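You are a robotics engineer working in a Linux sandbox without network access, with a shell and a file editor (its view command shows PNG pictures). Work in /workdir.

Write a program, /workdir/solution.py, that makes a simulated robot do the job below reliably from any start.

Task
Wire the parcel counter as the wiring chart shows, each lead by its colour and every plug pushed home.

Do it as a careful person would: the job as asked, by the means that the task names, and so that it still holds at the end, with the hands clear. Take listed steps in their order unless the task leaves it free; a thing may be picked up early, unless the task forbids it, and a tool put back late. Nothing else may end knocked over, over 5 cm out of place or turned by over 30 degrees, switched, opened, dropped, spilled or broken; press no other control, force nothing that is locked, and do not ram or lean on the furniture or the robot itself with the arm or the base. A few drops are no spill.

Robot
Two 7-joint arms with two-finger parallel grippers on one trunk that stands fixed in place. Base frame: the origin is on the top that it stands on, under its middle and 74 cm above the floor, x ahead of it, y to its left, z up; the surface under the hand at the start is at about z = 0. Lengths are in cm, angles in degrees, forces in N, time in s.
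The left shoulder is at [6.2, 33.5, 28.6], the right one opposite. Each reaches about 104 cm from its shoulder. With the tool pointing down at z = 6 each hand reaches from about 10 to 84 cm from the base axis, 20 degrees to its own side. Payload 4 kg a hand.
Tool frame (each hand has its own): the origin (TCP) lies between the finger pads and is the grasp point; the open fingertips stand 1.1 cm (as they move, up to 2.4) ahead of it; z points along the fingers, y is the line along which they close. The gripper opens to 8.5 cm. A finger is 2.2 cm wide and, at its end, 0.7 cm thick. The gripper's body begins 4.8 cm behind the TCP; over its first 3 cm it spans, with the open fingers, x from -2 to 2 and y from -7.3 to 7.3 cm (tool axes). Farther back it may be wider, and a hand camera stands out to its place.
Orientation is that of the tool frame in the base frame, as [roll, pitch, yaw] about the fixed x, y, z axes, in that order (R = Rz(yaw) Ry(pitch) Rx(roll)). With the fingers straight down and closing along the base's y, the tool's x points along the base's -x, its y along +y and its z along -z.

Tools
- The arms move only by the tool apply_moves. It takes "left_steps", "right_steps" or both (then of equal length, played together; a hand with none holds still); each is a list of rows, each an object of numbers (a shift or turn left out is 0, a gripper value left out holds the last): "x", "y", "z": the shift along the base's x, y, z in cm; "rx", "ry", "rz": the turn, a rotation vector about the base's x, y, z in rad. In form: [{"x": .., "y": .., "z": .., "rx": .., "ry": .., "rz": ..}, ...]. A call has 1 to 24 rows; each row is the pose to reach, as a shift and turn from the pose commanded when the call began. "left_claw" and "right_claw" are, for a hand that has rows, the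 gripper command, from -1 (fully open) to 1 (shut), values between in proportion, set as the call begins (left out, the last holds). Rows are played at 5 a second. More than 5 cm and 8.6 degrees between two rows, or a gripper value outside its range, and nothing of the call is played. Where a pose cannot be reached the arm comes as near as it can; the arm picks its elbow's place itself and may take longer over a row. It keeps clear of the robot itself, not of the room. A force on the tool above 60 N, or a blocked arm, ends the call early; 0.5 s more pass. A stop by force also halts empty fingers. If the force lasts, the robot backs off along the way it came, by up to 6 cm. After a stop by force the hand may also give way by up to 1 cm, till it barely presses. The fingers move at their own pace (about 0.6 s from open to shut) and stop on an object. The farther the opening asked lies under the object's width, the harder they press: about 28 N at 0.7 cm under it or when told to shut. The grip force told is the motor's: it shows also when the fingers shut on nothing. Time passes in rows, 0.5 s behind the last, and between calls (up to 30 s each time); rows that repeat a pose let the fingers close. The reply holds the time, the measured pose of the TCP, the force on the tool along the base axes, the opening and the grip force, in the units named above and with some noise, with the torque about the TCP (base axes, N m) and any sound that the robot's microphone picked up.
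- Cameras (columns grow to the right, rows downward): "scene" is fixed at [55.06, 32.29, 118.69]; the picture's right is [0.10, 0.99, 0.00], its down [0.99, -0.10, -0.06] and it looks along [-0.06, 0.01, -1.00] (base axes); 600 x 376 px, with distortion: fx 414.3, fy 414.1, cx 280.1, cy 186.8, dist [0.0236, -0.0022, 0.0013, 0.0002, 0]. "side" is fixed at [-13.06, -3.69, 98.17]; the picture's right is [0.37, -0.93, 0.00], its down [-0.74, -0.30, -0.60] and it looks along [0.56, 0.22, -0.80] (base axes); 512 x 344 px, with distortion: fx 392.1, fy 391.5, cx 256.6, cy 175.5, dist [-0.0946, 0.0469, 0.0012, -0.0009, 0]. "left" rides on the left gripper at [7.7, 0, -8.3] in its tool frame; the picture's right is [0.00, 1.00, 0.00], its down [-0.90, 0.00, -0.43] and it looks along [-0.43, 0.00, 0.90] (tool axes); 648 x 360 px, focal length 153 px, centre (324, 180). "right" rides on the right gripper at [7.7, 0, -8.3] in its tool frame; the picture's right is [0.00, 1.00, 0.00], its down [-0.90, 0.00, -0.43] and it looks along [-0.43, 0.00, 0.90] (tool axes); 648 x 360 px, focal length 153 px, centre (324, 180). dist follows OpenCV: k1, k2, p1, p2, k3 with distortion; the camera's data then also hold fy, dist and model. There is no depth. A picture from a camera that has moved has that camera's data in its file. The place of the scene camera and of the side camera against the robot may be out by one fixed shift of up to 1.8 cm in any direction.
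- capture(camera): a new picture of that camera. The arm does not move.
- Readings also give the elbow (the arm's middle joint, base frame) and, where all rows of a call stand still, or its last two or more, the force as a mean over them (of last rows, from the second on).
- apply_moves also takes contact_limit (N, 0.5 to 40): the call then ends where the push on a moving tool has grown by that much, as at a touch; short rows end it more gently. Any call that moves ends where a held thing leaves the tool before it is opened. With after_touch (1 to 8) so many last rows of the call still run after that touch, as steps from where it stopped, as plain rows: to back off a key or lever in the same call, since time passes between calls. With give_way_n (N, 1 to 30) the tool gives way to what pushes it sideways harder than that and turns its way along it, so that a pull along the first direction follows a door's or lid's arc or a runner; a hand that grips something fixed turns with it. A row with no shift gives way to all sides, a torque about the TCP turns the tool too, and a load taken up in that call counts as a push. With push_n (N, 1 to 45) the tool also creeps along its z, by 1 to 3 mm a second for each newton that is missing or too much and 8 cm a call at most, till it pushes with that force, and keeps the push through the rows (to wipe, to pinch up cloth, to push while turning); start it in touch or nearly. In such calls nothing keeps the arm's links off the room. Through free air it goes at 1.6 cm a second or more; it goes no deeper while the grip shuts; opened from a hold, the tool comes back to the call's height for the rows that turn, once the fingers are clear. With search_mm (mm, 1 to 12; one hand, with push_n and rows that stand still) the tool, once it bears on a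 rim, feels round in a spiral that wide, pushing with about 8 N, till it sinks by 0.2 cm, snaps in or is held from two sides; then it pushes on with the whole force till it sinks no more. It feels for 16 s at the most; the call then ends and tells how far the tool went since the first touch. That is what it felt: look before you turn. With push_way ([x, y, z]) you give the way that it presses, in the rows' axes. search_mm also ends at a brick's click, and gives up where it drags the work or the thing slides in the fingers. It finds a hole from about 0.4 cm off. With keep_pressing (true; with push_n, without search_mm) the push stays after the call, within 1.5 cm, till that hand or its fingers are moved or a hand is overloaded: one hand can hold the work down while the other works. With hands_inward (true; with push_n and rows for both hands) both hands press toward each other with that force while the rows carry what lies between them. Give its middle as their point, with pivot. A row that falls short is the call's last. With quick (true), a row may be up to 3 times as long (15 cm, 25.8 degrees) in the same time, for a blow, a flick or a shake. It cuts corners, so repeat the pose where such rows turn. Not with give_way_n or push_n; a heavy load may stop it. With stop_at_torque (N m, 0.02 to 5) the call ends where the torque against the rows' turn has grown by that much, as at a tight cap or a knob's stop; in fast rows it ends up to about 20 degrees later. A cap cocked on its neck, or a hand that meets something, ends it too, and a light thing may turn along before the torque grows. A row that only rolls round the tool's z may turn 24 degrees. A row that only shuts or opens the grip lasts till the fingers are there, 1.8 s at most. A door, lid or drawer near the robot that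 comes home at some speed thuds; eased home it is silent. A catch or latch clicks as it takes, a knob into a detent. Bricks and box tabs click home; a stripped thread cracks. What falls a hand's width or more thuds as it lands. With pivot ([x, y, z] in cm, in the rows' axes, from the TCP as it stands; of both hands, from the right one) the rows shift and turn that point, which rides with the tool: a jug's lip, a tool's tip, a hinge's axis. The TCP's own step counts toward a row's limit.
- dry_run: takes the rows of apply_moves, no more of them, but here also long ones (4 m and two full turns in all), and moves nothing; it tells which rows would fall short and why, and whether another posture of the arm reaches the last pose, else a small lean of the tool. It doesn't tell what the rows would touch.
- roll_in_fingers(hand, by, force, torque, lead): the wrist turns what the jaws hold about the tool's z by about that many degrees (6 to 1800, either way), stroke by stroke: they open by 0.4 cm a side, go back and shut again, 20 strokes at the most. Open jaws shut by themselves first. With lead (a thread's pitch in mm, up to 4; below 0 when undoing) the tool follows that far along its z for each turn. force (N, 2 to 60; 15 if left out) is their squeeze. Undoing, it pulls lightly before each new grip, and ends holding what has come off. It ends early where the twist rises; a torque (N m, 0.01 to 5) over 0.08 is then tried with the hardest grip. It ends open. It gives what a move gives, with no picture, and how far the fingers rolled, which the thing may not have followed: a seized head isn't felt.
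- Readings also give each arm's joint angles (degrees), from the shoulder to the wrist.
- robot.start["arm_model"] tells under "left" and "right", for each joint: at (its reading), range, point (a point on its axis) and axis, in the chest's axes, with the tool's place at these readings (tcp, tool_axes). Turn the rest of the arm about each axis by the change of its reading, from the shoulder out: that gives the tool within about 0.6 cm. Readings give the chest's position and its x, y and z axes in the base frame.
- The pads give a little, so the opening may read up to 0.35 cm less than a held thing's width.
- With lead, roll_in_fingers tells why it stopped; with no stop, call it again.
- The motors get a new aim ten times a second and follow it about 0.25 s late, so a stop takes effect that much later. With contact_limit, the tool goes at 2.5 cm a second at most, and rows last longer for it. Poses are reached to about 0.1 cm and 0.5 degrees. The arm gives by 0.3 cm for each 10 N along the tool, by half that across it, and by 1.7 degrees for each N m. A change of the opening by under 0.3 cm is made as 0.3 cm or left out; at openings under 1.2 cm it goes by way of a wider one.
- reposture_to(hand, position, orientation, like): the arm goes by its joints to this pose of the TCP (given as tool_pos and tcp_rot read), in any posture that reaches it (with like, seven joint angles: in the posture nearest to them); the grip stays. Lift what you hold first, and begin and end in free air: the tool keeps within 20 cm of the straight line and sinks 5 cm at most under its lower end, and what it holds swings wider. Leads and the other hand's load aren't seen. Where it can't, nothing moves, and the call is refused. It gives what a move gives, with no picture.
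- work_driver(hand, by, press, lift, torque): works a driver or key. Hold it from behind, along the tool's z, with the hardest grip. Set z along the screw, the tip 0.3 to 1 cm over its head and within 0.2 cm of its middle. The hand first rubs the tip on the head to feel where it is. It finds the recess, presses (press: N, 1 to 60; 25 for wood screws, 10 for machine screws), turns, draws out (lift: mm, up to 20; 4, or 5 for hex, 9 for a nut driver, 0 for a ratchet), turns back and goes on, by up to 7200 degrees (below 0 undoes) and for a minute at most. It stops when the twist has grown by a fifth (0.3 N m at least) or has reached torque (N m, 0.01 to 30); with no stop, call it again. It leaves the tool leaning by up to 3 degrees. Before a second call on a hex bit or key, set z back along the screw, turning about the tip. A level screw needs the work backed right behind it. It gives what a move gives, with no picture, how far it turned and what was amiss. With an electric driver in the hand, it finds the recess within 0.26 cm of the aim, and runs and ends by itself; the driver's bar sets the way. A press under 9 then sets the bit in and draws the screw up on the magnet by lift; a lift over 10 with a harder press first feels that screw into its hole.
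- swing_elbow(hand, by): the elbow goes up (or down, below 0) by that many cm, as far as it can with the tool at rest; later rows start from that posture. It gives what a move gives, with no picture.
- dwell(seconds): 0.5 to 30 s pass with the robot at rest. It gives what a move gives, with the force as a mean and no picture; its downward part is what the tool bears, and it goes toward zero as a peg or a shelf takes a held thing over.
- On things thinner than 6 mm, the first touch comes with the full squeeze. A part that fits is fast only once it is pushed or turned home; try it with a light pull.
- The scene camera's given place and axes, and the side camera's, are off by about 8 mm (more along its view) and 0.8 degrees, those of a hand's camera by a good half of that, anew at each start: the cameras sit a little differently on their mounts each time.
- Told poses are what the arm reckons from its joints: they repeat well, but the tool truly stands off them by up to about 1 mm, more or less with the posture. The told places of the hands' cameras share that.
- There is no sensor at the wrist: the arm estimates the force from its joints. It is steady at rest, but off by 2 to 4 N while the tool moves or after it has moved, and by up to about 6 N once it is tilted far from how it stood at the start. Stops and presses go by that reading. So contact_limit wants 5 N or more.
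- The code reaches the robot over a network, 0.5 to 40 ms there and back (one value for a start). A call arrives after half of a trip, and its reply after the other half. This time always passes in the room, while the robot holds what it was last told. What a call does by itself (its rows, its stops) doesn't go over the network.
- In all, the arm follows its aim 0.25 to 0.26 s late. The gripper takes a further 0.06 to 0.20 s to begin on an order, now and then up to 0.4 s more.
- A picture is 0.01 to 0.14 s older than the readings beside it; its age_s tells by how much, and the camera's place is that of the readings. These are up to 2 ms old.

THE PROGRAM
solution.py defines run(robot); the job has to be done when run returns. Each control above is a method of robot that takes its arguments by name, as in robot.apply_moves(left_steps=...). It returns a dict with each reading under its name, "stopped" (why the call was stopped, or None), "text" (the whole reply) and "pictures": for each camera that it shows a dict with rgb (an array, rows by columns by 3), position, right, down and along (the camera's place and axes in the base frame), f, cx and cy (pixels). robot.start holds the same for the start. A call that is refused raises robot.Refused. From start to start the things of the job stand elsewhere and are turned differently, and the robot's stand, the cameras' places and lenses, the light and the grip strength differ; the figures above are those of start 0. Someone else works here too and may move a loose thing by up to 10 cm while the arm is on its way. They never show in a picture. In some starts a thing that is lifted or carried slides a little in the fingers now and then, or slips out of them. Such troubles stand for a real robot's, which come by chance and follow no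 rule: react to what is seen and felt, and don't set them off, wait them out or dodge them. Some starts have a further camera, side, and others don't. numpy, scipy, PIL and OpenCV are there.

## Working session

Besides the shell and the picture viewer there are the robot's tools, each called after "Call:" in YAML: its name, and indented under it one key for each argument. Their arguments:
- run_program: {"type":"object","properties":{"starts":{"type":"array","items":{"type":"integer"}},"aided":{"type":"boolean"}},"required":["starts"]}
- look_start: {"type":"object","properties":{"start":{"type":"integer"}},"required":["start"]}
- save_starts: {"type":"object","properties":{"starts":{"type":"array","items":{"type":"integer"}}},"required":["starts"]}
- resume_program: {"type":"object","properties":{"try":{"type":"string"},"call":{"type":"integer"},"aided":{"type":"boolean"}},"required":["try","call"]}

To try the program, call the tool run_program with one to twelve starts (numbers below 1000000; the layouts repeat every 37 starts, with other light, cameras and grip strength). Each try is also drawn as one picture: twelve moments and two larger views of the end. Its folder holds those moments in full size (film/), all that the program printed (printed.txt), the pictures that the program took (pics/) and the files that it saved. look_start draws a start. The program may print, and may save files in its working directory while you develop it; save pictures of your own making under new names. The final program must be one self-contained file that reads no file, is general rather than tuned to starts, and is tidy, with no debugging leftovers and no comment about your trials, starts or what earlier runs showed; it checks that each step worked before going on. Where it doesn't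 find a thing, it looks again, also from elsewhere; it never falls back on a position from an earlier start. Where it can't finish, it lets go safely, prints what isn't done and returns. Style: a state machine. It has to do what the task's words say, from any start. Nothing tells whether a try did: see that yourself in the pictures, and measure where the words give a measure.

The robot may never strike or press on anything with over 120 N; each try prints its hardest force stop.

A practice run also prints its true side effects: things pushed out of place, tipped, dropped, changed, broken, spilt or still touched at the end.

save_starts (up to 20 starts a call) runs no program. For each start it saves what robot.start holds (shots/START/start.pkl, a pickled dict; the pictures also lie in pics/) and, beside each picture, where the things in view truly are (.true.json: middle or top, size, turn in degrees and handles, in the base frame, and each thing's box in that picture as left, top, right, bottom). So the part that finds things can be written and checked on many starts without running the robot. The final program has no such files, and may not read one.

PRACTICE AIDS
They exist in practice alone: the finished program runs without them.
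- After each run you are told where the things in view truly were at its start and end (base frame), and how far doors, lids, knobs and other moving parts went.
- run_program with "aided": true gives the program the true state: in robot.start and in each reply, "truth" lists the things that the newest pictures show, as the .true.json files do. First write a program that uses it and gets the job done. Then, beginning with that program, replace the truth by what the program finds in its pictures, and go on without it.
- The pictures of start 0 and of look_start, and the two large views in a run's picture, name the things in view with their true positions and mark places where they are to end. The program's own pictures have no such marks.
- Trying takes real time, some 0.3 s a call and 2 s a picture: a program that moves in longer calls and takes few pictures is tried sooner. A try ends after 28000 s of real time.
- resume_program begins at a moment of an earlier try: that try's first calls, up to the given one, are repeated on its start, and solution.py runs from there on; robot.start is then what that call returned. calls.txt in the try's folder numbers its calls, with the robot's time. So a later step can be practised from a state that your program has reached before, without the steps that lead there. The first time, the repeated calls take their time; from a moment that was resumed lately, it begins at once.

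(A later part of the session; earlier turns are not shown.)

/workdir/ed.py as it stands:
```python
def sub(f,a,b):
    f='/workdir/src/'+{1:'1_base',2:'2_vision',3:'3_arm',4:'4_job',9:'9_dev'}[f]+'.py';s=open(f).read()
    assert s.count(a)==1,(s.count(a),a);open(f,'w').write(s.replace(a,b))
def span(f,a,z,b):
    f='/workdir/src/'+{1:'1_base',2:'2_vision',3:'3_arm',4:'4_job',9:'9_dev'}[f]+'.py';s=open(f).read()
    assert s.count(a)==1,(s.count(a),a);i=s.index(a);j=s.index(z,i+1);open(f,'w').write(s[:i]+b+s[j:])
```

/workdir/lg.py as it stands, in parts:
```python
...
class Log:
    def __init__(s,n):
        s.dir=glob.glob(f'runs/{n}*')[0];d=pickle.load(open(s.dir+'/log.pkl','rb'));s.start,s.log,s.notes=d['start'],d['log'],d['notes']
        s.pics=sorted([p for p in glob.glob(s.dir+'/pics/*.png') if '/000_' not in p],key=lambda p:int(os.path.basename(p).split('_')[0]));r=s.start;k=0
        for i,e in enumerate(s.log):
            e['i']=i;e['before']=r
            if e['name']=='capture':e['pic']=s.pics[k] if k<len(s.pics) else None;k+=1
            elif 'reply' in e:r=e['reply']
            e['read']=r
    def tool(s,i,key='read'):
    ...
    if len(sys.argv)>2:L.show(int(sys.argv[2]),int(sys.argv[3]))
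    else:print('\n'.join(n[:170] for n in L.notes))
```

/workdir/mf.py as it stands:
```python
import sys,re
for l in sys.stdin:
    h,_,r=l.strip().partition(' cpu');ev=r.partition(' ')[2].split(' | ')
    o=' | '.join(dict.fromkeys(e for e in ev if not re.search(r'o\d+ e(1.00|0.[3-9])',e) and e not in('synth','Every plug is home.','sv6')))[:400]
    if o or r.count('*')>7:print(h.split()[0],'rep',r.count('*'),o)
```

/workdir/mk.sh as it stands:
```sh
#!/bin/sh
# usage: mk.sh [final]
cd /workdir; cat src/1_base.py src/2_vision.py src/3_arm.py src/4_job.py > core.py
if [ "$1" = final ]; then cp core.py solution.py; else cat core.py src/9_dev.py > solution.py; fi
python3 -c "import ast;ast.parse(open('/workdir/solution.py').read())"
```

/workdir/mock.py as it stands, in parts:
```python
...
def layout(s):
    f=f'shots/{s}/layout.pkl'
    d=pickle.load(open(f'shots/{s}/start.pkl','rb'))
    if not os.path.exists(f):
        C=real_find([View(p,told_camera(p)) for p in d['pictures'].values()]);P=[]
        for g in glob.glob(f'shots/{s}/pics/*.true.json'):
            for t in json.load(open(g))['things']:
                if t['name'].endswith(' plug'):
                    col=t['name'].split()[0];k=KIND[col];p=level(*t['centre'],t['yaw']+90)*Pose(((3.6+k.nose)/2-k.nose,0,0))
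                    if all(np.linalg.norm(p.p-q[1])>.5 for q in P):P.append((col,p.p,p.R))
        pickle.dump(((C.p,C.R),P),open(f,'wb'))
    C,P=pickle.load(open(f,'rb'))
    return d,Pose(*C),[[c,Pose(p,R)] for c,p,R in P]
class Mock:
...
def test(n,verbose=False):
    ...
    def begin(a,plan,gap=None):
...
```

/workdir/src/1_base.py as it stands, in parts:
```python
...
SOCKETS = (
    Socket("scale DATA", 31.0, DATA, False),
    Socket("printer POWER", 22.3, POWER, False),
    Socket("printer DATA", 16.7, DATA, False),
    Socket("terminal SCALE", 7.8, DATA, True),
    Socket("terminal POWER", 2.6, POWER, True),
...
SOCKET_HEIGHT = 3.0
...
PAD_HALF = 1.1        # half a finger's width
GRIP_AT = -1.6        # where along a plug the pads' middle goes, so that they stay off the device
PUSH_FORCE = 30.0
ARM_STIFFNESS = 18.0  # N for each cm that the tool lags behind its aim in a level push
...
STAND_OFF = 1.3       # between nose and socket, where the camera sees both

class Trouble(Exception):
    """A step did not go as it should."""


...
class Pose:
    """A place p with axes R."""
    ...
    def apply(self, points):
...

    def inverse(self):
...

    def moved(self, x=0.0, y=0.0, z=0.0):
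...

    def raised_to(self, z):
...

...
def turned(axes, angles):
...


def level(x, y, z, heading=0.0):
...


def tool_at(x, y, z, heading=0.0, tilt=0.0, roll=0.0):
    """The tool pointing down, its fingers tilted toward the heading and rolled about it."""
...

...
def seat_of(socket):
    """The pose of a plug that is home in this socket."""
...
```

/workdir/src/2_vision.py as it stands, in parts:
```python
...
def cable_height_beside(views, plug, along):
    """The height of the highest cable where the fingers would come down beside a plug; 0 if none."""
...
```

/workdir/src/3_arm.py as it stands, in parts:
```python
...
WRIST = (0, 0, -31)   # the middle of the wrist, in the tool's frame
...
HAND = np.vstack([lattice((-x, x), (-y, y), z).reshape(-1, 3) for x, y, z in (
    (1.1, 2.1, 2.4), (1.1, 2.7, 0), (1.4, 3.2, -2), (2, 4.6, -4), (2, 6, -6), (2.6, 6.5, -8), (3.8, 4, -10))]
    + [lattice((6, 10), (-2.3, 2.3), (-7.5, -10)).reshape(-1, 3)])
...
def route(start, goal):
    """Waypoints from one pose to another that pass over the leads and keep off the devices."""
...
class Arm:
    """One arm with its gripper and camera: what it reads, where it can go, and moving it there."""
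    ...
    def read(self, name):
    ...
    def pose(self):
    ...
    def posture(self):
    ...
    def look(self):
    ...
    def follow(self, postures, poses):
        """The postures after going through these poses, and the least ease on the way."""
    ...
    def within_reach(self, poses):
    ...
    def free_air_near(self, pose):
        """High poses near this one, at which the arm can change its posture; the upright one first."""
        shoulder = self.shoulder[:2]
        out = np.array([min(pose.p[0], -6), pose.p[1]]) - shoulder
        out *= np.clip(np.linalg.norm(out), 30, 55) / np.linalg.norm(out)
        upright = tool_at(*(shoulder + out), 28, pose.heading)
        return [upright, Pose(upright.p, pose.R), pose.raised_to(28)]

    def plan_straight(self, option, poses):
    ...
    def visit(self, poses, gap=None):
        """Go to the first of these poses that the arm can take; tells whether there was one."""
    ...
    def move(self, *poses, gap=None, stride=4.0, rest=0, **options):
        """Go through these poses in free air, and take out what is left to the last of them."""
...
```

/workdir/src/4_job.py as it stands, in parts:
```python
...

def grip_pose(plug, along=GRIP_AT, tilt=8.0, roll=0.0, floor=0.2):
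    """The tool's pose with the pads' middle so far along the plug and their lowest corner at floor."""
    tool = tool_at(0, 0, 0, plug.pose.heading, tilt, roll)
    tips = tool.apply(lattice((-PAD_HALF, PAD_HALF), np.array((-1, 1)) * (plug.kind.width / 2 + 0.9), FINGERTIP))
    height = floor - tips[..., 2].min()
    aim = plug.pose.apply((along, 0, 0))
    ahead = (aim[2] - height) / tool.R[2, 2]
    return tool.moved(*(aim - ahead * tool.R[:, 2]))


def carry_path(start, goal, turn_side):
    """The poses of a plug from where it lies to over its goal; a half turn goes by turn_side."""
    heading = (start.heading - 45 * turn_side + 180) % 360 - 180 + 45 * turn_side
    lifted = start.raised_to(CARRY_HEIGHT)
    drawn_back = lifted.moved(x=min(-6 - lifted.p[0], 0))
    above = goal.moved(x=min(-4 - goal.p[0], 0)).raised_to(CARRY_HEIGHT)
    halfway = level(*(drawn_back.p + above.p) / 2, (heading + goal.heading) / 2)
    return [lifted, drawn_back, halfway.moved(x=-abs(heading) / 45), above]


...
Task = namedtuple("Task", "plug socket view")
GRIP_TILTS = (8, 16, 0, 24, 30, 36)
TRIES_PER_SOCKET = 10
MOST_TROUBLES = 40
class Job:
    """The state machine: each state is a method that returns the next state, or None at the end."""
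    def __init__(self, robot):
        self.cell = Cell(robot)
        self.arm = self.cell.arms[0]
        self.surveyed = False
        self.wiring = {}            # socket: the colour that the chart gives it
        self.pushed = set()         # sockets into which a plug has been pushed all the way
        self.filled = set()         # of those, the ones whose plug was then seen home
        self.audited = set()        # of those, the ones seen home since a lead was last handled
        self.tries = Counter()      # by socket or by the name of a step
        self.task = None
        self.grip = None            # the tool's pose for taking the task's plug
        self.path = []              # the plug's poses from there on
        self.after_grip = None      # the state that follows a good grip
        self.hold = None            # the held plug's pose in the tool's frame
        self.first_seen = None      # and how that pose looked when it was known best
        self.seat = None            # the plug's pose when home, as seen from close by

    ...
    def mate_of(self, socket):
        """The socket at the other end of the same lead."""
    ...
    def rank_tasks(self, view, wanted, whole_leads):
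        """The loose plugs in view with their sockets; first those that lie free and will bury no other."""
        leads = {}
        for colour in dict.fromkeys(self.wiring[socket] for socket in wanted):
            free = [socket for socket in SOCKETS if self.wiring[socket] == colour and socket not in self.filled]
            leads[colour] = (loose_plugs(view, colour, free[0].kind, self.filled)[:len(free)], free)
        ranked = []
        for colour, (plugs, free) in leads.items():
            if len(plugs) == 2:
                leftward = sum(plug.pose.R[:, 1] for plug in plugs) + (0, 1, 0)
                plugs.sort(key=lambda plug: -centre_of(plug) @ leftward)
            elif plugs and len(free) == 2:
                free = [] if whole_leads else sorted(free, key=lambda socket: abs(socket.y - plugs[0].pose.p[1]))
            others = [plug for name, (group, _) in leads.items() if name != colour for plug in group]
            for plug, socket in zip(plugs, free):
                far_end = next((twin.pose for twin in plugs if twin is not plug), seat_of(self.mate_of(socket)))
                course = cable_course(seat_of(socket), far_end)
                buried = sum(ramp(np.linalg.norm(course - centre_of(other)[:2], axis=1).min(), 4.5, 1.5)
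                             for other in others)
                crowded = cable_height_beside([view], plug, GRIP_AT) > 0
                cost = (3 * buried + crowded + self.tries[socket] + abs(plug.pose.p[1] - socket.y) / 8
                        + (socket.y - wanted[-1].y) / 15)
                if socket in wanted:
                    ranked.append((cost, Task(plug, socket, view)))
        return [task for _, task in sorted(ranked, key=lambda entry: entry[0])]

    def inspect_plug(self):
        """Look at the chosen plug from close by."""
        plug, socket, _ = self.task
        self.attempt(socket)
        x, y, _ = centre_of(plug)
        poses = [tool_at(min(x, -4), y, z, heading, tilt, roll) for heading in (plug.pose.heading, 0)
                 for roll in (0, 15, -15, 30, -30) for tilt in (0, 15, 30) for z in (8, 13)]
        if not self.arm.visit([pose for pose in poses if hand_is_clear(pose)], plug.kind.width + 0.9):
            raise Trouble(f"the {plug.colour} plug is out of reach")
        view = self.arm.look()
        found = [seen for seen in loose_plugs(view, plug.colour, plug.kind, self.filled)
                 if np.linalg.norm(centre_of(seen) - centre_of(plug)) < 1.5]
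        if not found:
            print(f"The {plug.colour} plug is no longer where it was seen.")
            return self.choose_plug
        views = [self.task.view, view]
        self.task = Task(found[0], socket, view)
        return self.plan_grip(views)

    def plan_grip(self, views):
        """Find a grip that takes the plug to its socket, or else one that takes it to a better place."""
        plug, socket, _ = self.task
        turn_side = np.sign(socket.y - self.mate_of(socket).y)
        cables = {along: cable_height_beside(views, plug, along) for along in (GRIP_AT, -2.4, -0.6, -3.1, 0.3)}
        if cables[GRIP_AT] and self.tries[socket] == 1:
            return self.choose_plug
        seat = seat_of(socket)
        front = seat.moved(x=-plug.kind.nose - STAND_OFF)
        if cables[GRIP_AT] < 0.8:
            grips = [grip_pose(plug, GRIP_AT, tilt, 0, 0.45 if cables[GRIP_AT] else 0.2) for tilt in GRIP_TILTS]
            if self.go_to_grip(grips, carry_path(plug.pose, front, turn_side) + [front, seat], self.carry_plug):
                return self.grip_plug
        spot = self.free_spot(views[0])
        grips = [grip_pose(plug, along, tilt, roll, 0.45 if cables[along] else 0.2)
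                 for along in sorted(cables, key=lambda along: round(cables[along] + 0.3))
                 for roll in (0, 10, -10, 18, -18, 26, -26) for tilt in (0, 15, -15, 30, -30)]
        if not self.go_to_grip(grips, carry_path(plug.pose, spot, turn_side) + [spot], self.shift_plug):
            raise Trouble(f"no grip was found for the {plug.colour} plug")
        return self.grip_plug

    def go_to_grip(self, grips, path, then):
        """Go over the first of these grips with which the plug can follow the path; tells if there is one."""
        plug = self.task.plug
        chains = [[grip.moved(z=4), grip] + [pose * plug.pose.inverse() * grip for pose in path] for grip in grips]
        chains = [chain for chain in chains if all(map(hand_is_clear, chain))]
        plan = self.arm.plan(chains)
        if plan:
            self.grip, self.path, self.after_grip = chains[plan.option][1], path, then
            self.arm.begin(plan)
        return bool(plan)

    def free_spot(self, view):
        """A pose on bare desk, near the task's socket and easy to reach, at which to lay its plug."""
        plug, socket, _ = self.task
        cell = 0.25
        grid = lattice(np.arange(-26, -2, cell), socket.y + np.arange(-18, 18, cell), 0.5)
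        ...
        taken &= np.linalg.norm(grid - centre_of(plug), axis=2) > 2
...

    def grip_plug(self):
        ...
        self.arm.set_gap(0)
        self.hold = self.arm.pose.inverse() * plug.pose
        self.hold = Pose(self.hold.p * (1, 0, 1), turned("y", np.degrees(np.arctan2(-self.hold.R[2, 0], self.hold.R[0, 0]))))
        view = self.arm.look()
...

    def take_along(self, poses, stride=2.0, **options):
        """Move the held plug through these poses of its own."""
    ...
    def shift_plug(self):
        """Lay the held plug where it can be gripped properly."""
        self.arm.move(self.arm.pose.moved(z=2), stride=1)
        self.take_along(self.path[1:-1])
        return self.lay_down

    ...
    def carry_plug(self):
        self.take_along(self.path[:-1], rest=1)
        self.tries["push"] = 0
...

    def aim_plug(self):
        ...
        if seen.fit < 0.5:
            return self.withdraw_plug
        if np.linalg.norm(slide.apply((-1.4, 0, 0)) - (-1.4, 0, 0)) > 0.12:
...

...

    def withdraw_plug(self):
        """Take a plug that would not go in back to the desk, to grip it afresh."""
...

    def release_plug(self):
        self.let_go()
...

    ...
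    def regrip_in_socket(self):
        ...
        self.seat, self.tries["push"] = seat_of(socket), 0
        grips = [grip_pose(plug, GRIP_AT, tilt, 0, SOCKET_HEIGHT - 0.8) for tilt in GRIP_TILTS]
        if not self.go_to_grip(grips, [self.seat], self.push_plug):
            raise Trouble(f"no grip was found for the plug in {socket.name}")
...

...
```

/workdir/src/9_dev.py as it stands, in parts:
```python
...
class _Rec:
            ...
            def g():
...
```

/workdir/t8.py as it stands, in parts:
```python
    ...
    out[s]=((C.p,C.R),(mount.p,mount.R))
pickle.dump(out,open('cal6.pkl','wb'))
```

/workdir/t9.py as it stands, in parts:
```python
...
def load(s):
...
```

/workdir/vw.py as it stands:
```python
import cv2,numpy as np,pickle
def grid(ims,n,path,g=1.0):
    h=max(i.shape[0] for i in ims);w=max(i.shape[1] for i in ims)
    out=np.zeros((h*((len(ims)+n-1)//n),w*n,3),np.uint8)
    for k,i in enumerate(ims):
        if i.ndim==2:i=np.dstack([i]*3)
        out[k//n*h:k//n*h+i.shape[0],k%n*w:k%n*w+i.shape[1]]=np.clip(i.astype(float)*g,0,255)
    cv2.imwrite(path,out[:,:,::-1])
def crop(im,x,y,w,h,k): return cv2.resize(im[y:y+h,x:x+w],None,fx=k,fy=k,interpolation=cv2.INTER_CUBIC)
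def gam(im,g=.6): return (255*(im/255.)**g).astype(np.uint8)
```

```bash
cd /workdir && python3 mock.py 15v | tail -c 1500; python3 - <<'E'
from mock import *
import mock
o=Arm.plan_with_new_posture
def f(a,option,poses):
    print(a.posture.round(),a.pose.p,round(a.pose.heading),[(p.p.round(),round(a.plan_straight(0,[p]).ease,2),a.follow(a.posture,[a.pose]+route(a.pose,p))[0][0,6].round()) for p in a.free_air_near(a.pose)]);return o(a,option,poses)
Arm.plan_with_new_posture=f
test(4)
E
```

```text
9 o0 e1.00 | R:inspec7 o0 e1.00 | R:go_to_7 o0 e1.00 | R:choose7 o0 e1.00 | R:inspec8 o0 e1.00 | R:go_to_8 o0 e0.63 | R:choose8 o0 e1.00 | R:inspec6 o0 e1.00 | R:go_to_6 o0 e1.00 | R:park6 o2 e1.00 | L:calibr6 o0 e0.77 | L:choose6 o0 e1.00 | L:inspec5 o0 e1.00 | L:go_to_5 o0 e1.00 | L:choose5 o0 e1.00 | L:inspec4 o0 e1.00 | L:go_to_4 o0 e0.85 | L:choose4 o0 e1.00 | L:inspec1 o0 e1.00 | L:go_to_1 o0 e0.63 | L:choose1 o0 e1.00 | L:inspec2 o0 e1.00 | L:go_to_2 o0 e1.00 | L:choose2 o0 e1.00 | L:inspec0 o7 e0.77 | L:go_to_0 o2 e0.75 | L:choose0 o0 e1.00 | L:inspec3 o7 e0.96 | L:go_to_3 o2 e1.00 | L:choose3 o0 e1.00 | L:inspec3 o0 e1.00 | L:go_to_3 o0 e1.00 | L:choose3 o0 e1.00 | L:inspec0 o0 e1.00 | L:go_to_0 o0 e0.91 | L:choose0 o0 e1.00 | L:inspec0 o0 e1.00 | L:go_to_0 o0 e0.92 | L:choose0 o0 e1.00 | L:inspec0 o0 e1.00 | L:go_to_0 o0 e0.93 | L:choose0 o0 e1.00 | L:inspec0 o0 e1.00 | L:go_to_0 o0 e0.93 | L:choose0 o0 e1.00 | L:inspec0 o0 e1.00 | L:go_to_0 o0 e0.94 | L:choose0 o0 e1.00 | L:inspec0 o0 e1.00 | L:go_to_0 o0 e0.94 | L:choose0 o0 e1.00 | L:inspec0 o0 e1.00 | L:go_to_0 o0 e0.94 | L:choose0 o0 e1.00 | L:inspec0 o0 e1.00 | L:go_to_0 o0 e0.94 | L:choose0 o0 e1.00 | L:inspec0 o0 e1.00 | L:go_to_0 o0 e0.94 | L:check_1 o0 e1.00 | L:check_2 o0 e1.00 | L:check_3 o0 e1.00 | L:check_4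 o0 e1.00 | L:check_5 o0 e1.00 | L:park6 o2 e1.00 | R:check_6 o0 e1.00 | R:check_7 o0 e1.00 | R:check_8 o0 e1.00 | R:check_9 o0 e1.00 | R:finish9 o0 e0.89* | Not done, no plug is home in: scale DATA
[[ -16.    3.  -38.  131.   -8.   33. -150.]] [ -8. -24.  19.] 0 [(array([ -8., -24.,  28.]), np.float64(0.49), np.float64(-165.0)), (array([ -8., -24.,  28.]), np.float64(1.0), np.float64(-142.0)), (array([ -8., -24.,  28.]), np.float64(1.0), np.float64(-142.0))]
[[ 15.  27. -41. 126.  38.  30. 141.]] [ -1.76 -34.    10.54] 0 [(array([ -6., -34.,  28.]), np.float64(0.27), np.float64(170.0)), (array([ -6., -34.,  28.]), np.float64(-0.56), np.float64(186.0)), (array([ -2., -34.,  28.]), np.float64(0.32), np.float64(169.0))]
[[  69.   22.   29.  129.  -26.   26. -154.]] [ -1.9 -34.   10.5] 0 [(array([ -6., -34.,  28.]), np.float64(-0.1), np.float64(-177.0)), (array([ -6., -34.,  28.]), np.float64(-0.16), np.float64(-178.0)), (array([ -2., -34.,  28.]), np.float64(-0.1), np.float64(-177.0))]
4 [56. 29.] -46 {'move': 131, 'pic': 75, 'rep': 18} t259 cpu5 sv6 | L:inspec9 o0 e1.00* | L:choose9 o0 e1.00* | L:finish9 o0 e1.00* | LIM[7]@finish>visit>begin>begin>move>play | Every plug is home.
```

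```bash
cd /workdir && python3 - <<'E' | tail -8 | cut -c1-700
from mock import *
import mock
o=Job.go_to_grip
def f(j,grips,path,then):
    if j.task.socket==SOCKETS[0] and then.__name__=='carry_plug' and j.tries[SOCKETS[0]]<4:
        plug=j.task.plug;ch=[[grip.moved(z=4), grip] + [pose * plug.pose.inverse() * grip for pose in path] for grip in grips];a=j.arm
        print(plug.pose.p,[(all(map(hand_is_clear,c)),a.within_reach(c),round(float(a.plan_straight(0,c).ease),2)) for c in ch],[p.p for p in ch[2]],a.shoulder)
    return o(j,grips,path,then)
Job.go_to_grip=f
test(15)
E
```

```text
[-10.22  32.06   0.6 ] [(True, False, -0.15), (True, False, -0.27), (False, False, -0.09), (True, False, -0.7), (True, False, -0.56), (True, False, -0.7)] [array([-11.74,  32.58,   6.61]), array([-11.74,  32.58,   2.61]), array([-11.74,  32.58,   7.51]), array([-11.74,  32.58,   7.51]), array([-9.11, 31.79,  7.51]), array([-5.6 , 31.  ,  7.51]), array([-3.8 , 31.  ,  5.01]), array([-1.6 , 31.  ,  5.01])] [-35.16  32.51  28.57]
[-6.6  31.    0.75] [(True, False, -0.04), (True, False, -9.0), (False, True, 0.95), (True, False, -9.0), (True, False, -0.27), (True, False, -9.0)] [array([-8.2 , 31.  ,  6.61]), array([-8.2 , 31.  ,  2.61]), array([-8.2 , 31.  ,  7.36]), array([-8.2 , 31.  ,  7.36]), array([-6.9 , 31.  ,  7.36]), array([-5.6 , 31.  ,  7.36]), array([-3.8 , 31.  ,  4.86]), array([-1.6 , 31.  ,  4.86])] [-35.23  32.48  28.57]
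[-6.85 31.    0.75] [(True, False, -0.11), (True, False, -9.0), (False, True, 0.92), (True, False, -9.0), (True, False, -9.0), (True, False, -9.0)] [array([-8.45, 31.  ,  6.61]), array([-8.45, 31.  ,  2.61]), array([-8.45, 31.  ,  7.36]), array([-8.45, 31.  ,  7.36]), array([-7.02, 31.  ,  7.36]), array([-5.6 , 31.  ,  7.36]), array([-3.8 , 31.  ,  4.86]), array([-1.6 , 31.  ,  4.86])] [-35.25  32.47  28.57]
15 [41.  1.] 0 {'move': 242, 'pic': 112, 'rep': 2} t407 cpu9 sv6 | R:go_to_9 o2 e1.00* | R:finish9 o0 e0.89* | Not done, no plug is home in: scale DATA
```

```bash
cd /workdir && python3 - <<'E'
from ed import *
sub(3,'''    (1.1, 2.1, 2.4), (1.1, 2.7, 0), (1.4, 3.2, -2), (2, 4.6, -4), (2, 6, -6), (2.6, 6.5, -8), (3.8, 4, -10))]''',
'''    (1.1, 2.1, 2.4), (1.1, 2.7, 0), (1.4, 3.2, -2), (2, 5, -4.5), (2, 6, -6), (2.6, 6.5, -8), (3.8, 4, -10))]''')
sub(3,'''np.linalg.norm(out), 30, 55)''','''np.linalg.norm(out), 34, 55)''')
sub(3,'''        upright = tool_at(*(shoulder + out), 28, pose.heading)
        return [upright, Pose(upright.p, pose.R), pose.raised_to(28)]
''','''        return [tool_at(*(shoulder + out), 28, pose.heading + turn) for turn in (0, 40, -40)] + [pose.raised_to(28)]
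''')
sub(3,'posture; the upright one first.','posture.')
sub(4,'''GRIP_TILTS = (8, 16, 0, 24, 30, 36)
''','')
sub(1,'''GRIP_AT = -1.6        # where along a plug the pads' middle goes, so that they stay off the device
''','')
sub(1,'''

class Trouble''','''
# Ways to hold a plug for pushing it in, the best first: where along it the pads' middle is, and their tilt.
GRIPS = ((-1.6, 8), (-1.6, 16), (-1.9, 4), (-1.7, 0), (-2.3, 0), (-1.6, 24), (-2.1, -4), (-1.7, 30), (-1.7, 36))


class Trouble''')
sub(4,"cable_height_beside([view], plug, GRIP_AT) > 0","cable_height_beside([view], plug, GRIPS[0][0]) > 0")
span(4,"        poses = [tool_at(min(x, -4), y, z","        if not self.arm.visit([pose","""        poses = [tool_at(min(x, -4), y, 0, heading, tilt, roll) * Pose((0, 0, -back))
                 for heading in (plug.pose.heading, 0) for roll in (0, 15, -15, 30, -30)
                 for tilt in (0, 15, -12, 30) for back in (8, 13)]
""")
span(4,"        cables = {along:","        if not self.go_to_grip(grips, carry_path(plug.pose, spot","""        seat = seat_of(socket)
        front = seat.moved(x=-plug.kind.nose - STAND_OFF)
        anywhere = (-1.6, -2.4, -0.6, -3.1, 0.3)
        cables = {along: cable_height_beside(views, plug, along) for along in {*dict(GRIPS), *anywhere}}
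        floors = {along: 0.45 if height else 0.2 for along, height in cables.items()}
        if cables[GRIPS[0][0]] and self.tries[socket] == 1:
            return self.choose_plug
        grips = [grip_pose(plug, along, tilt, 0, floors[along]) for along, tilt in GRIPS if cables[along] < 0.8]
        if self.go_to_grip(grips, carry_path(plug.pose, front, turn_side) + [front, seat], self.carry_plug):
            return self.grip_plug
        spot = self.free_spot(views[0])
        grips = [grip_pose(plug, along, tilt, roll, floors[along])
                 for along in sorted(anywhere, key=lambda along: round(cables[along] + 0.3))
                 for roll in (0, 10, -10, 18, -18, 26, -26) for tilt in (0, 15, -15, 30, -30)]
""")
sub(4,"grips = [grip_pose(plug, GRIP_AT, tilt, 0, SOCKET_HEIGHT - 0.8) for tilt in GRIP_TILTS]","grips = [grip_pose(plug, along, tilt, 0, SOCKET_HEIGHT - 0.8) for along, tilt in GRIPS]")
sub(4,"def grip_pose(plug, along=GRIP_AT, tilt=8.0, roll=0.0, floor=0.2):","def grip_pose(plug, along, tilt, roll, floor):")
import pickle
for s,(C,m) in pickle.load(open('cal6.pkl','rb')).items():
    f=f'shots/{s}/layout.pkl';a=pickle.load(open(f,'rb'));print(s,a[0][0].round(1),C[0].round(1));pickle.dump((C,a[1]),open(f,'wb'))
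E
./mk.sh; cat > mall.sh <<'E'
cd /workdir;(python3 mock.py $(seq 0 18) > m1.txt & python3 mock.py $(seq 19 36) > m2.txt; wait); cat m1.txt m2.txt | python3 mf.py
E
sh mall.sh
```

```text
0 [54.2 24.5  0. ] [54.9 24.5  0. ]
1 [56.8 30.   0. ] [58.3 27.9  0. ]
5 [ 41. -19.   0.] [ 41.6 -19.    0. ]
6 [55.4 24.3  0. ] [54.8 24.4  0. ]
18 [42.9 14.2  0. ] [44.2 13.8  0. ]
23 [60.3 32.2  0. ] [61.9 31.5  0. ]
1 rep 4 sv5
3 rep 4 sv5
5 rep 12 
14 rep 3 The red plug is no longer where it was seen. | The plug of printer DATA is not home. | No loose green plug was found for printer DATA. | Not done, no plug is home in: printer DATA, terminal POWER
16 rep 8 
18 rep 5 L:check_9 o3 e0.18
19 rep 2 sv5 | LIM[4]@shift_p>take_al>move>play
20 rep 5 sv5 | L:go_to_0 o5 e0.09
23 rep 5 sv5 | LIM[4]@shift_p>take_al>move>play | LIM[4 6]@carry_p>take_al>move>play | LIM[4]@carry_p>take_al>move>play | carry_plug: the left arm fell short of its goal | LIM[4]@lay_dow>play | LIM[4]@lay_dow>let_go>move>play | lay_down: the left arm fell short of its goal | LIM[4]@recover>let_go>set_gap>play | LIM[4]@recover>let_go>move>play | recover: the left arm fell short of its goal | LIM[4 6]@recove
29 rep 3 sv5 | L:go_to_9 o6 e0.16*
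31 rep 2 sv5
32 rep 9 
33 rep 6 sv5
34 rep 2 LIM[4]@shift_p>take_al>move>play | LIM[7]@shift_p>take_al>move>play | L:go_to_0 o3 e0.11
35 rep 6 L:go_to_0 o0 e0.24
```

```bash
cd /workdir && python3 - <<'E'
from ed import *
sub(4,'''def carry_path(''','''def hold_of(tool, plug):
    """A plug's pose in the tool's frame once the fingers have centred it and squared it up."""
    seen = tool.inverse() * plug.pose
    return Pose(seen.p * (1, 0, 1), turned("y", np.degrees(np.arctan2(-seen.R[2, 0], seen.R[0, 0]))))


def carry_path(''')
span(4,"    def go_to_grip","    def free_spot",'''    def go_to_grip(self, grips, path_from, then):
        """Go over the first of these grips with which the plug can follow its path; tells if there is one."""
        chains = []
        for grip in grips:
            hold = hold_of(grip, self.task.plug)
            chain = [grip.moved(z=4), grip] + [pose * hold.inverse() for pose in path_from(grip * hold)]
            if all(map(hand_is_clear, chain)):
                chains.append(chain)
        plan = self.arm.plan(chains)
        if plan:
            self.grip, self.path_from, self.after_grip = chains[plan.option][1], path_from, then
            self.arm.begin(plan)
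        return bool(plan)

    def path_to_socket(self, start):
        socket = self.task.socket
        front = seat_of(socket).moved(x=-socket.kind.nose - STAND_OFF)
        return carry_path(start, front, np.sign(socket.y - self.mate_of(socket).y)) + [seat_of(socket)]

    def path_to_desk(self, start):
        socket = self.task.socket
        return carry_path(start, self.spot, np.sign(socket.y - self.mate_of(socket).y))

''')
sub(4,"halfway.moved(x=-abs(heading) / 45), above]","halfway.moved(x=-abs(heading) / 45), above, goal]")
sub(4,"from where it lies to over its goal;","from where it lies to its goal;")
sub(4,'''        turn_side = np.sign(socket.y - self.mate_of(socket).y)
        seat = seat_of(socket)
        front = seat.moved(x=-plug.kind.nose - STAND_OFF)
''','''        self.spot = self.free_spot(views[0])
''')
sub(4,"carry_path(plug.pose, front, turn_side) + [front, seat], self.carry_plug","self.path_to_socket, self.carry_plug")
sub(4,"        spot = self.free_spot(views[0])\n        grips","        grips")
sub(4,"carry_path(plug.pose, spot, turn_side) + [spot], self.shift_plug","self.path_to_desk, self.shift_plug")
sub(4,"self.go_to_grip(grips, [self.seat], self.push_plug)","self.go_to_grip(grips, lambda start: [self.seat], self.push_plug)")
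span(4,"        self.hold = self.arm.pose.inverse() * plug.pose\n","        view = self.arm.look()","        self.hold = hold_of(self.arm.pose, plug)\n")
sub(4,'''        self.arm.move(self.arm.pose.moved(z=2), stride=1)
        self.take_along(self.path[1:-1])
''','''        self.take_along(self.path_to_desk(self.arm.pose * self.hold)[:-1])
''')
sub(4,"self.take_along(self.path[:-1], rest=1)","self.take_along(self.path_to_socket(self.arm.pose * self.hold)[:-1], rest=1)")
span(4,"    def withdraw_plug","    def release_plug","")
s=open('src/4_job.py').read().replace("self.withdraw_plug","self.shift_plug");open('src/4_job.py','w').write(s)
sub(4,"self.grip, self.path_from, self.after_grip = chains[plan.option][1], path_from, then","self.grip, self.after_grip = chains[plan.option][1], then")
sub(4,"        self.path = []              # the plug's poses from there on\n","        self.spot = None            # where to lay it if it has to be gripped afresh\n")
E
./mk.sh; python3 mock.py 19 23 34 | python3 mf.py; python3 - <<'E'
from mock import *
for s in (14,):
    d,C,P=layout(s);print(s,[(c[0],(C.inverse()*p).p[:2].round().tolist(),round((C.inverse()*p).heading)) for c,p in Mock(s).plugs])
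E
```

```text
19 rep 2 sv5
23 rep 6 sv5 | inspect_plug: no grip was found for the yellow plug | Not done, no plug is home in: scale DATA
34 rep 1 L:go_to_0 o3 e0.11
14 [('y', [-5.0, 39.0], -18), ('y', [-7.0, 33.0], -18), ('r', [-3.0, 23.0], 33), ('r', [0.0, 18.0], 33), ('g', [-8.0, 6.0], 7), ('g', [-7.0, 1.0], 8), ('b', [-2.0, -11.0], -2), ('b', [-3.0, -17.0], -2), ('o', [-1.0, -34.0], -33), ('o', [-4.0, -39.0], -33)]
```

```bash
cd /workdir && cat > t16.py <<'E'
from mock import *
o=Job.go_to_grip;n=[0]
def f(j,grips,path_from,then):
    if j.task.plug.colour=='yellow' and n[0]<7:
        n[0]+=1;plug=j.task.plug;a=j.arm
        ch=[[g.moved(z=4), g] + [pose * hold_of(g,plug).inverse() for pose in path_from(g*hold_of(g,plug))] for g in grips]
        D=[np.array([np.linalg.norm(p.apply(WRIST)-a.shoulder) for p in c]) for c in ch];cl=[all(map(hand_is_clear,c)) for c in ch]
        print(j.task.socket.name,then.__name__,plug.pose.p,round(plug.pose.heading),j.spot.p)
        for k in sorted(range(len(ch)),key=lambda k:D[k].max()+9*(not cl[k]))[:2]:print('    ',k,cl[k],D[k].round(1),round(float(a.plan_straight(0,ch[k]).ease),2))
    return o(j,grips,path_from,then)
Job.go_to_grip=f
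test(int(sys.argv[1]))
E
python3 t16.py 23 | cut -c1-300
```

```text
scale DATA carry_plug [-3.69 39.28  0.6 ] -24 [-11.35  23.5    0.6 ]
     4 True [86.5 86.2 86.6 85.7 81.7 78.1 78.7 79.7] -9.0
     2 True [86.5 86.2 86.6 85.8 81.3 77.3 77.8 78.8] -9.0
scale DATA shift_plug [-3.69 39.28  0.6 ] -24 [-11.35  23.5    0.6 ]
     168 True [74.4 74.4 74.5 74.  75.1 63.4 63.1] -9.0
     98 True [74.6 74.5 74.6 74.2 75.1 63.3 62.9] -9.0
terminal SCALE carry_plug [-5.96 34.2   0.6 ] -24 [-7.6  7.8  0.6]
     4 True [81.  80.6 81.1 81.1 69.1 58.6 59.3 60.7] -9.0
     2 True [81.  80.6 81.1 81.1 68.6 57.4 58.1 59.5] -9.0
terminal SCALE shift_plug [-5.96 34.2   0.6 ] -24 [-7.6  7.8  0.6]
     96 True [66.6 66.4 66.7 66.7 66.7 52.9 52.2] 1.0
     26 True [66.7 66.5 66.8 66.8 66.5 52.4 51.7] 1.0
terminal SCALE carry_plug [-7.6   7.8   0.75] 0 [-7.6  7.8  0.6]
     8 True [47.7 47.6 47.7 47.7 48.2 48.8 49.2 50.1] 1.0
     7 True [48.7 48.4 48.8 48.8 49.4 50.  50.5 51.4] 1.0
scale DATA carry_plug [-3.69 39.28  0.6 ] -24 [-11.35  23.5    0.6 ]
     4 True [86.5 86.2 86.6 85.7 81.6 78.1 78.7 79.7] -9.0
     2 True [86.5 86.2 86.6 85.8 81.3 77.3 77.8 78.8] -9.0
scale DATA shift_plug [-3.69 39.28  0.6 ] -24 [-11.35  23.5    0.6 ]
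     168 True [74.4 74.4 74.4 74.  75.1 63.4 63.1] -9.0
     98 True [74.6 74.5 74.6 74.2 75.1 63.2 62.9] -9.0
23 [62. 32.] -45 {'move': 170, 'pic': 91, 'rep': 24} t340 cpu10 sv5 | L:inspec9 o0 e1.00* | L:choose9 o0 e1.00* | L:go_to_8 o2 e1.00* | L:choose8 o0 e1.00* | inspect_plug: no grip was found for the yellow plug | inspect_plug: no grip was found for the yellow plug | inspect_plug: no grip was found fo
```

```bash
cd /workdir && python3 - <<'E'
from ed import *
sub(4,"halfway = level(*(drawn_back.p + above.p) / 2, (heading + goal.heading) / 2)","halfway = Pose((drawn_back.p + above.p) / 2, turned(\"z\", -heading / 2) @ start.R)")
sub(4,"(0, 10, -10, 18, -18, 26, -26)","(0, 10, -10, 18, -18, 26, -26, 33, -33)")
E
./mk.sh; python3 t16.py 23 | cut -c1-300
```

```text
scale DATA carry_plug [-3.69 39.28  0.6 ] -24 [-11.35  23.5    0.6 ]
     4 True [86.5 86.2 86.6 85.7 81.7 78.1 78.7 79.7] -9.0
     2 True [86.5 86.2 86.6 85.8 81.3 77.3 77.8 78.8] -9.0
scale DATA shift_plug [-3.69 39.28  0.6 ] -24 [-11.35  23.5    0.6 ]
     170 True [67.6 67.5 67.7 66.8 58.1 68.2 67.5] 1.0
     216 True [68.3 68.2 68.4 67.7 57.4 66.1 65.5] 1.0
terminal SCALE carry_plug [-11.35  23.5    0.75] 0 [-7.6  7.8  0.6]
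     8 True [62.4 62.3 62.4 62.4 55.4 48.8 49.3 50.1] 1.0
     7 True [63.  62.8 63.  63.  56.3 50.  50.5 51.4] 1.0
scale DATA carry_plug [-5.96 34.2   0.6 ] -24 [-11.35  23.5    0.6 ]
     4 True [81.  80.6 81.1 81.1 79.3 78.1 78.7 79.7] -9.0
     2 True [81.  80.6 81.1 81.1 78.9 77.3 77.8 78.8] -9.0
scale DATA shift_plug [-5.96 34.2   0.6 ] -24 [-11.35  23.5    0.6 ]
     171 True [63.2 63.1 63.2 63.2 54.6 65.  64.4] 0.91
     81 True [63.1 63.  63.1 63.1 54.7 65.2 64.6] 0.91
scale DATA carry_plug [-11.35  23.5    0.75] 0 [-11.35  23.5    0.6 ]
     8 True [62.4 62.3 62.4 62.4 66.7 71.1 71.4 72. ] 0.72
     7 True [63.  62.8 63.  63.  67.4 72.  72.3 72.9] 0.28
23 [62. 32.] -45 {'move': 150, 'pic': 80, 'rep': 24} t306 cpu8 sv5 | L:inspec9 o0 e1.00* | L:choose9 o0 e1.00* | L:go_to_8 o2 e1.00* | L:choose8 o0 e1.00* | L:check_8 o0 e1.00* | L:check_9 o0 e1.00* | Every plug is home.
```

Call:
run_program:
  starts: [23,5,14,34,2]
  aided: true

```text
start 23: the program ran to its end; ended at 577 s after 409 calls; force stops 0; side effects: none; picture: runs/008_start23/film.png
truly, at the start (base frame, cm): yellow lead middle [80.1, 71.9, 0.3]; yellow plug middle [86.5, 63.2, 0.6], turned -159.0 degrees; yellow plug middle [81.3, 61.2, 0.6], turned -159.0 degrees; red lead middle [68.5, 57.9, 0.3]; red plug middle [76.6, 50.7, 0.7], turned -147.0 degrees; red plug middle [71.9, 47.6, 0.7], turned -146.0 degrees; green lead middle [52.1, 50.0, 0.3]; green plug middle [61.6, 44.8, 0.6], turned -133.0 degrees; green plug middle [57.7, 40.8, 0.6], turned -133.0 degrees; blue lead middle [42.3, 34.5, 0.3]; blue plug middle [48.4, 25.4, 0.7], turned -161.0 degrees; blue plug middle [43.1, 23.6, 0.7], turned -161.0 degrees; orange lead middle [21.2, 18.1, 0.3];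 orange plug middle [32.2, 18.6, 0.7], turned -102.0 degrees; orange plug middle [31.0, 13.2, 0.7], turned -102.0 degrees
truly, at the end (base frame, cm): yellow lead middle [81.4, 72.9, 0.3]; yellow plug middle [89.8, 65.0, 0.6], turned -143.0 degrees; yellow plug middle [86.4, 65.8, 0.6], turned -125.0 degrees; red lead middle [62.9, 48.3, 1.4]; red plug middle [76.7, 48.2, 3.0], turned -135.0 degrees; red plug middle [62.8, 34.2, 3.0], turned -135.0 degrees; green lead middle [58.7, 44.3, 1.2]; green plug middle [72.7, 44.2, 3.0], turned -135.0 degrees; green plug middle [59.1, 30.6, 3.0], turned -135.0 degrees; blue lead middle [44.5, 30.7, 1.3]; blue plug middle [55.5, 26.8, 3.0], turned -135.0 degrees; blue plug middle [48.8, 20.0, 3.0], turned -135.0 degrees; orange lead middle [33.0, 19.2, 1.3]; orange plug middle [44.3, 15.5, 3.0], turned -135.0 degrees; orange plug middle [37.0, 8.2, 3.0], turned -135.0 degrees
19 notes; [409] Not done, no plug is home in: scale DATA, terminal SCALE (425 s real)

start 5: the program ran to its end; ended at 496 s after 319 calls; force stops 0; side effects: none; picture: runs/008_start5/film.png
truly, at the start (base frame, cm): yellow lead middle [23.2, 22.5, 0.3]; yellow plug middle [34.1, 21.8, 0.6], turned -109.0 degrees; yellow plug middle [32.2, 16.5, 0.6], turned -109.0 degrees; red lead middle [21.8, -0.9, 0.3]; red plug middle [31.7, 3.3, 0.7], turned -81.0 degrees; red plug middle [32.6, -2.2, 0.7], turned -82.0 degrees; green lead middle [20.1, -13.6, 0.3]; green plug middle [30.4, -9.9, 0.6], turned -85.0 degrees; green plug middle [30.8, -15.5, 0.6], turned -86.0 degrees; blue lead middle [22.5, -37.7, 0.3]; blue plug middle [30.9, -30.8, 0.7], turned -64.0 degrees; blue plug middle [33.5, -35.7, 0.7], turned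 -66.0 degrees; orange lead middle [22.7, -50.5, 0.3]; orange plug middle [31.1, -43.1, 0.7], turned -61.0 degrees; orange plug middle [33.5, -48.2, 0.7], turned -64.0 degrees
truly, at the end (base frame, cm): yellow lead middle [31.1, 0.3, 2.0]; yellow plug middle [40.1, 12.0, 3.0], turned -90.0 degrees; yellow plug middle [40.2, -11.2, 3.0], turned -90.0 degrees; red lead middle [30.5, -9.1, 1.4]; red plug middle [40.1, 3.2, 3.0], turned -86.0 degrees; red plug middle [40.1, -16.4, 3.1], turned -90.0 degrees; green lead middle [30.2, -11.8, 1.2]; green plug middle [40.1, -2.3, 3.0], turned -90.0 degrees; green plug middle [40.1, -21.6, 3.0], turned -90.0 degrees; blue lead middle [29.8, -31.8, 1.2]; blue plug middle [40.3, -26.8, 3.0], turned -90.0 degrees; blue plug middle [40.3, -36.3, 3.0], turned -90.0 degrees; orange lead middle [29.8, -48.1, 1.3]; orange plug middle [40.3, -42.7, 3.0], turned -90.0 degrees; orange plug middle [40.4, -53.0, 3.0], turned -90.0 degrees
2 notes; [319] Every plug is home. (399 s real)

start 14: the program ran to its end; ended at 161 s after 140 calls; force stops 0; side effects: none; picture: runs/008_start14/film.png
truly, at the start (base frame, cm): yellow lead middle [65.0, 63.0, 0.3]; yellow plug middle [72.4, 55.1, 0.6], turned -152.0 degrees; yellow plug middle [67.5, 52.5, 0.6], turned -152.0 degrees; red lead middle [51.7, 40.8, 0.3]; red plug middle [62.6, 41.6, 0.7], turned -101.0 degrees; red plug middle [61.5, 36.1, 0.7], turned -101.0 degrees; green lead middle [37.6, 37.4, 0.3]; green plug middle [47.7, 33.4, 0.6], turned -127.0 degrees; green plug middle [44.3, 28.9, 0.6], turned -126.0 degrees; blue lead middle [30.1, 22.9, 0.3]; blue plug middle [39.4, 17.1, 0.7], turned -136.0 degrees; blue plug middle [35.4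, 13.2, 0.7], turned -136.0 degrees; orange lead middle [20.1, 9.7, 0.3]; orange plug middle [25.3, 0.0, 0.7], turned -167.0 degrees; orange plug middle [19.8, -1.3, 0.7], turned -167.0 degrees
truly, at the end (base frame, cm): yellow lead middle [65.0, 63.0, 0.3]; yellow plug middle [72.4, 55.1, 0.6], turned -152.0 degrees; yellow plug middle [67.5, 52.5, 0.6], turned -152.0 degrees; red lead middle [51.7, 40.8, 0.3]; red plug middle [62.6, 41.6, 0.7], turned -101.0 degrees; red plug middle [61.5, 36.1, 0.7], turned -101.0 degrees; green lead middle [37.6, 37.4, 0.3]; green plug middle [47.7, 33.4, 0.6], turned -127.0 degrees; green plug middle [44.3, 28.9, 0.6], turned -126.0 degrees; blue lead middle [31.1, 20.3, 0.8]; blue plug middle [39.4, 17.1, 0.7], turned -137.0 degrees; blue plug middle [38.2, 9.4, 3.0], turned -135.0 degrees; orange lead middle [20.1, 9.7, 0.3]; orange plug middle [25.3, 0.0, 0.7], turned -167.0 degrees; orange plug middle [19.8, -1.3, 0.7], turned -167.0 degrees
42 notes; [140] Not done, no plug is home in: scale DATA, printer POWER, printer DATA, terminal SCALE, terminal POWER, terminal PRINTER, terminal LAN, router WAN, modem LAN (122 s real)

start 34: the program ran to its end; ended at 381 s after 287 calls; force stops 0; side effects: none; picture: runs/008_start34/film.png
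truly, at the start (base frame, cm): yellow lead middle [19.7, 36.2, 0.3]; yellow plug middle [30.1, 39.2, 0.6], turned -89.0 degrees; yellow plug middle [30.2, 33.6, 0.6], turned -89.0 degrees; red lead middle [21.3, 19.4, 0.4]; red plug middle [31.2, 23.9, 0.7], turned -80.0 degrees; red plug middle [32.1, 18.4, 0.7], turned -81.0 degrees; green lead middle [25.9, 13.5, 0.3]; green plug middle [36.4, 10.8, 0.6], turned -119.0 degrees; green plug middle [33.6, 5.9, 0.6], turned -119.0 degrees; blue lead middle [16.5, -17.6, 0.4]; blue plug middle [25.1, -11.1, 0.7], turned -64.0 degrees; blue plug middle [27.6, -16.1, 0.7], turned -66.0 degrees; orange lead middle [17.6, -24.6, 0.4]; orange plug middle [28.6, -23.7, 0.7], turned -100.0 degrees; orange plug middle [27.5, -29.2, 0.7], turned -101.0 degrees
truly, at the end (base frame, cm): yellow lead middle [30.6, 20.7, 1.5]; yellow plug middle [40.2, 32.0, 3.0], turned -90.0 degrees; yellow plug middle [40.1, 8.8, 3.1], turned -90.0 degrees; red lead middle [30.3, 13.6, 1.4]; red plug middle [40.1, 23.3, 3.1], turned -90.0 degrees; red plug middle [40.2, 3.6, 3.0], turned -90.0 degrees; green lead middle [30.2, 7.9, 1.3]; green plug middle [40.1, 17.7, 3.0], turned -90.0 degrees; green plug middle [40.1, -1.6, 3.0], turned -90.0 degrees; blue lead middle [29.8, -11.9, 1.3]; blue plug middle [40.3, -6.8, 3.0], turned -90.0 degrees; blue plug middle [40.3, -16.3, 3.0], turned -90.0 degrees; orange lead middle [33.4, -23.1, 1.9]; orange plug middle [40.3, -22.6, 3.1], turned -93.0 degrees; orange plug middle [40.3, -33.0, 3.0], turned -90.0 degrees
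5 notes; [287] Every plug is home. (362 s real)

start 2: the program ran to its end; ended at 418 s after 318 calls; force stops 0; side effects: none; picture: runs/008_start2/film.png
truly, at the start (base frame, cm): yellow lead middle [51.9, 62.8, 0.3]; yellow plug middle [62.4, 60.0, 0.6], turned -120.0 degrees; yellow plug middle [59.6, 55.1, 0.6], turned -120.0 degrees; red lead middle [59.0, 55.1, 0.3]; red plug middle [69.9, 51.5, 0.7], turned -122.0 degrees; red plug middle [66.9, 46.8, 0.7], turned -122.0 degrees; green lead middle [45.5, 36.9, 0.3]; green plug middle [56.0, 34.3, 0.6], turned -119.0 degrees; green plug middle [53.3, 29.4, 0.6], turned -119.0 degrees; blue lead middle [27.4, 26.9, 0.4]; blue plug middle [38.2, 24.8, 0.7], turned -116.0 degrees; blue plug middle [35.8, 19.8, 0.7], turned -116.0 degrees; orange lead middle [19.1, 26.2, 0.3]; orange plug middle [26.8, 18.4, 0.7], turned -150.0 degrees; orange plug middle [21.9, 15.6, 0.7], turned -150.0 degrees
truly, at the end (base frame, cm): yellow lead middle [63.7, 48.7, 1.4]; yellow plug middle [79.3, 50.8, 3.0], turned -135.0 degrees; yellow plug middle [62.9, 34.4, 3.0], turned -135.0 degrees; red lead middle [60.5, 49.3, 1.4]; red plug middle [73.2, 44.7, 3.0], turned -138.0 degrees; red plug middle [52.0, 35.8, 0.9], turned -165.0 degrees; green lead middle [54.8, 39.7, 1.4]; green plug middle [69.2, 40.7, 3.0], turned -135.0 degrees; green plug middle [55.6, 27.1, 3.0], turned -135.0 degrees; blue lead middle [40.0, 25.6, 1.3]; blue plug middle [52.0, 23.2, 3.0], turned -135.0 degrees; blue plug middle [45.3, 16.5, 3.0], turned -135.0 degrees; orange lead middle [29.9, 16.0, 1.3]; orange plug middle [40.8, 12.0, 3.0], turned -135.0 degrees; orange plug middle [33.5, 4.7, 3.0], turned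 -135.0 degrees
9 notes; [318] Not done, no plug is home in: terminal POWER (375 s real)
```

```bash
cd /workdir && cat >> lg.py <<'E'
E
python3 - <<'E'
s=open('/workdir/lg.py').read()
s=s.replace("glob.glob(f'runs/{n}*')[0]","glob.glob('runs/'+(n.replace('_','_start') if '_' in n else n+'*'))[0]")
s=s.replace("    else:print('\\n'.join(n[:170] for n in L.notes))","""    else:
        d={}
        for n in L.notes:a,b=n.split(' ',1);d.setdefault(b[:130] if 'File' not in b else b,[]).append(a.strip('[]'))
        print('==',sys.argv[1]);print('\\n'.join('[%s%s] %s'%(','.join(v[:5]),'..%d'%len(v)*(len(v)>5),k) for k,v in d.items()))""")
open('/workdir/lg.py','w').write(s)
E
for s in 23 5 14 34 2; do python3 lg.py 008_$s; done
```

```text
== 008_23
[198,208,218,228,238..17] grip_plug: the fingers missed the yellow plug
[297] grip_plug: stopped in row 2 (left hand): the force on the tool changed by as much as was asked; the commanded pose now lies on the
[409] Not done, no plug is home in: scale DATA, terminal SCALE
== 008_5
[278] The plug of scale DATA is not home.
[319] Every plug is home.
== 008_14
[59] inspect_plug: reposture_to was refused: it found no way there; nothing moved
[61,63,65,67,69..40] recover: the left arm fell short of its goal
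[140] Not done, no plug is home in: scale DATA, printer POWER, printer DATA, terminal SCALE, terminal POWER, terminal PRINTER, terminal 
== 008_34
[79] No snap at modem LAN.
[86] The plug of modem LAN is not home.
[111] No snap at terminal LAN.
[118] The plug of terminal LAN is not home.
[287] Every plug is home.
== 008_2
[215,237,248,281,292] grip_plug: the red plug sits badly in the fingers (opening 1.79 cm)
[226,259,270] grip_plug: the red plug sits badly in the fingers (opening 1.82 cm)
[318] Not done, no plug is home in: terminal POWER
```

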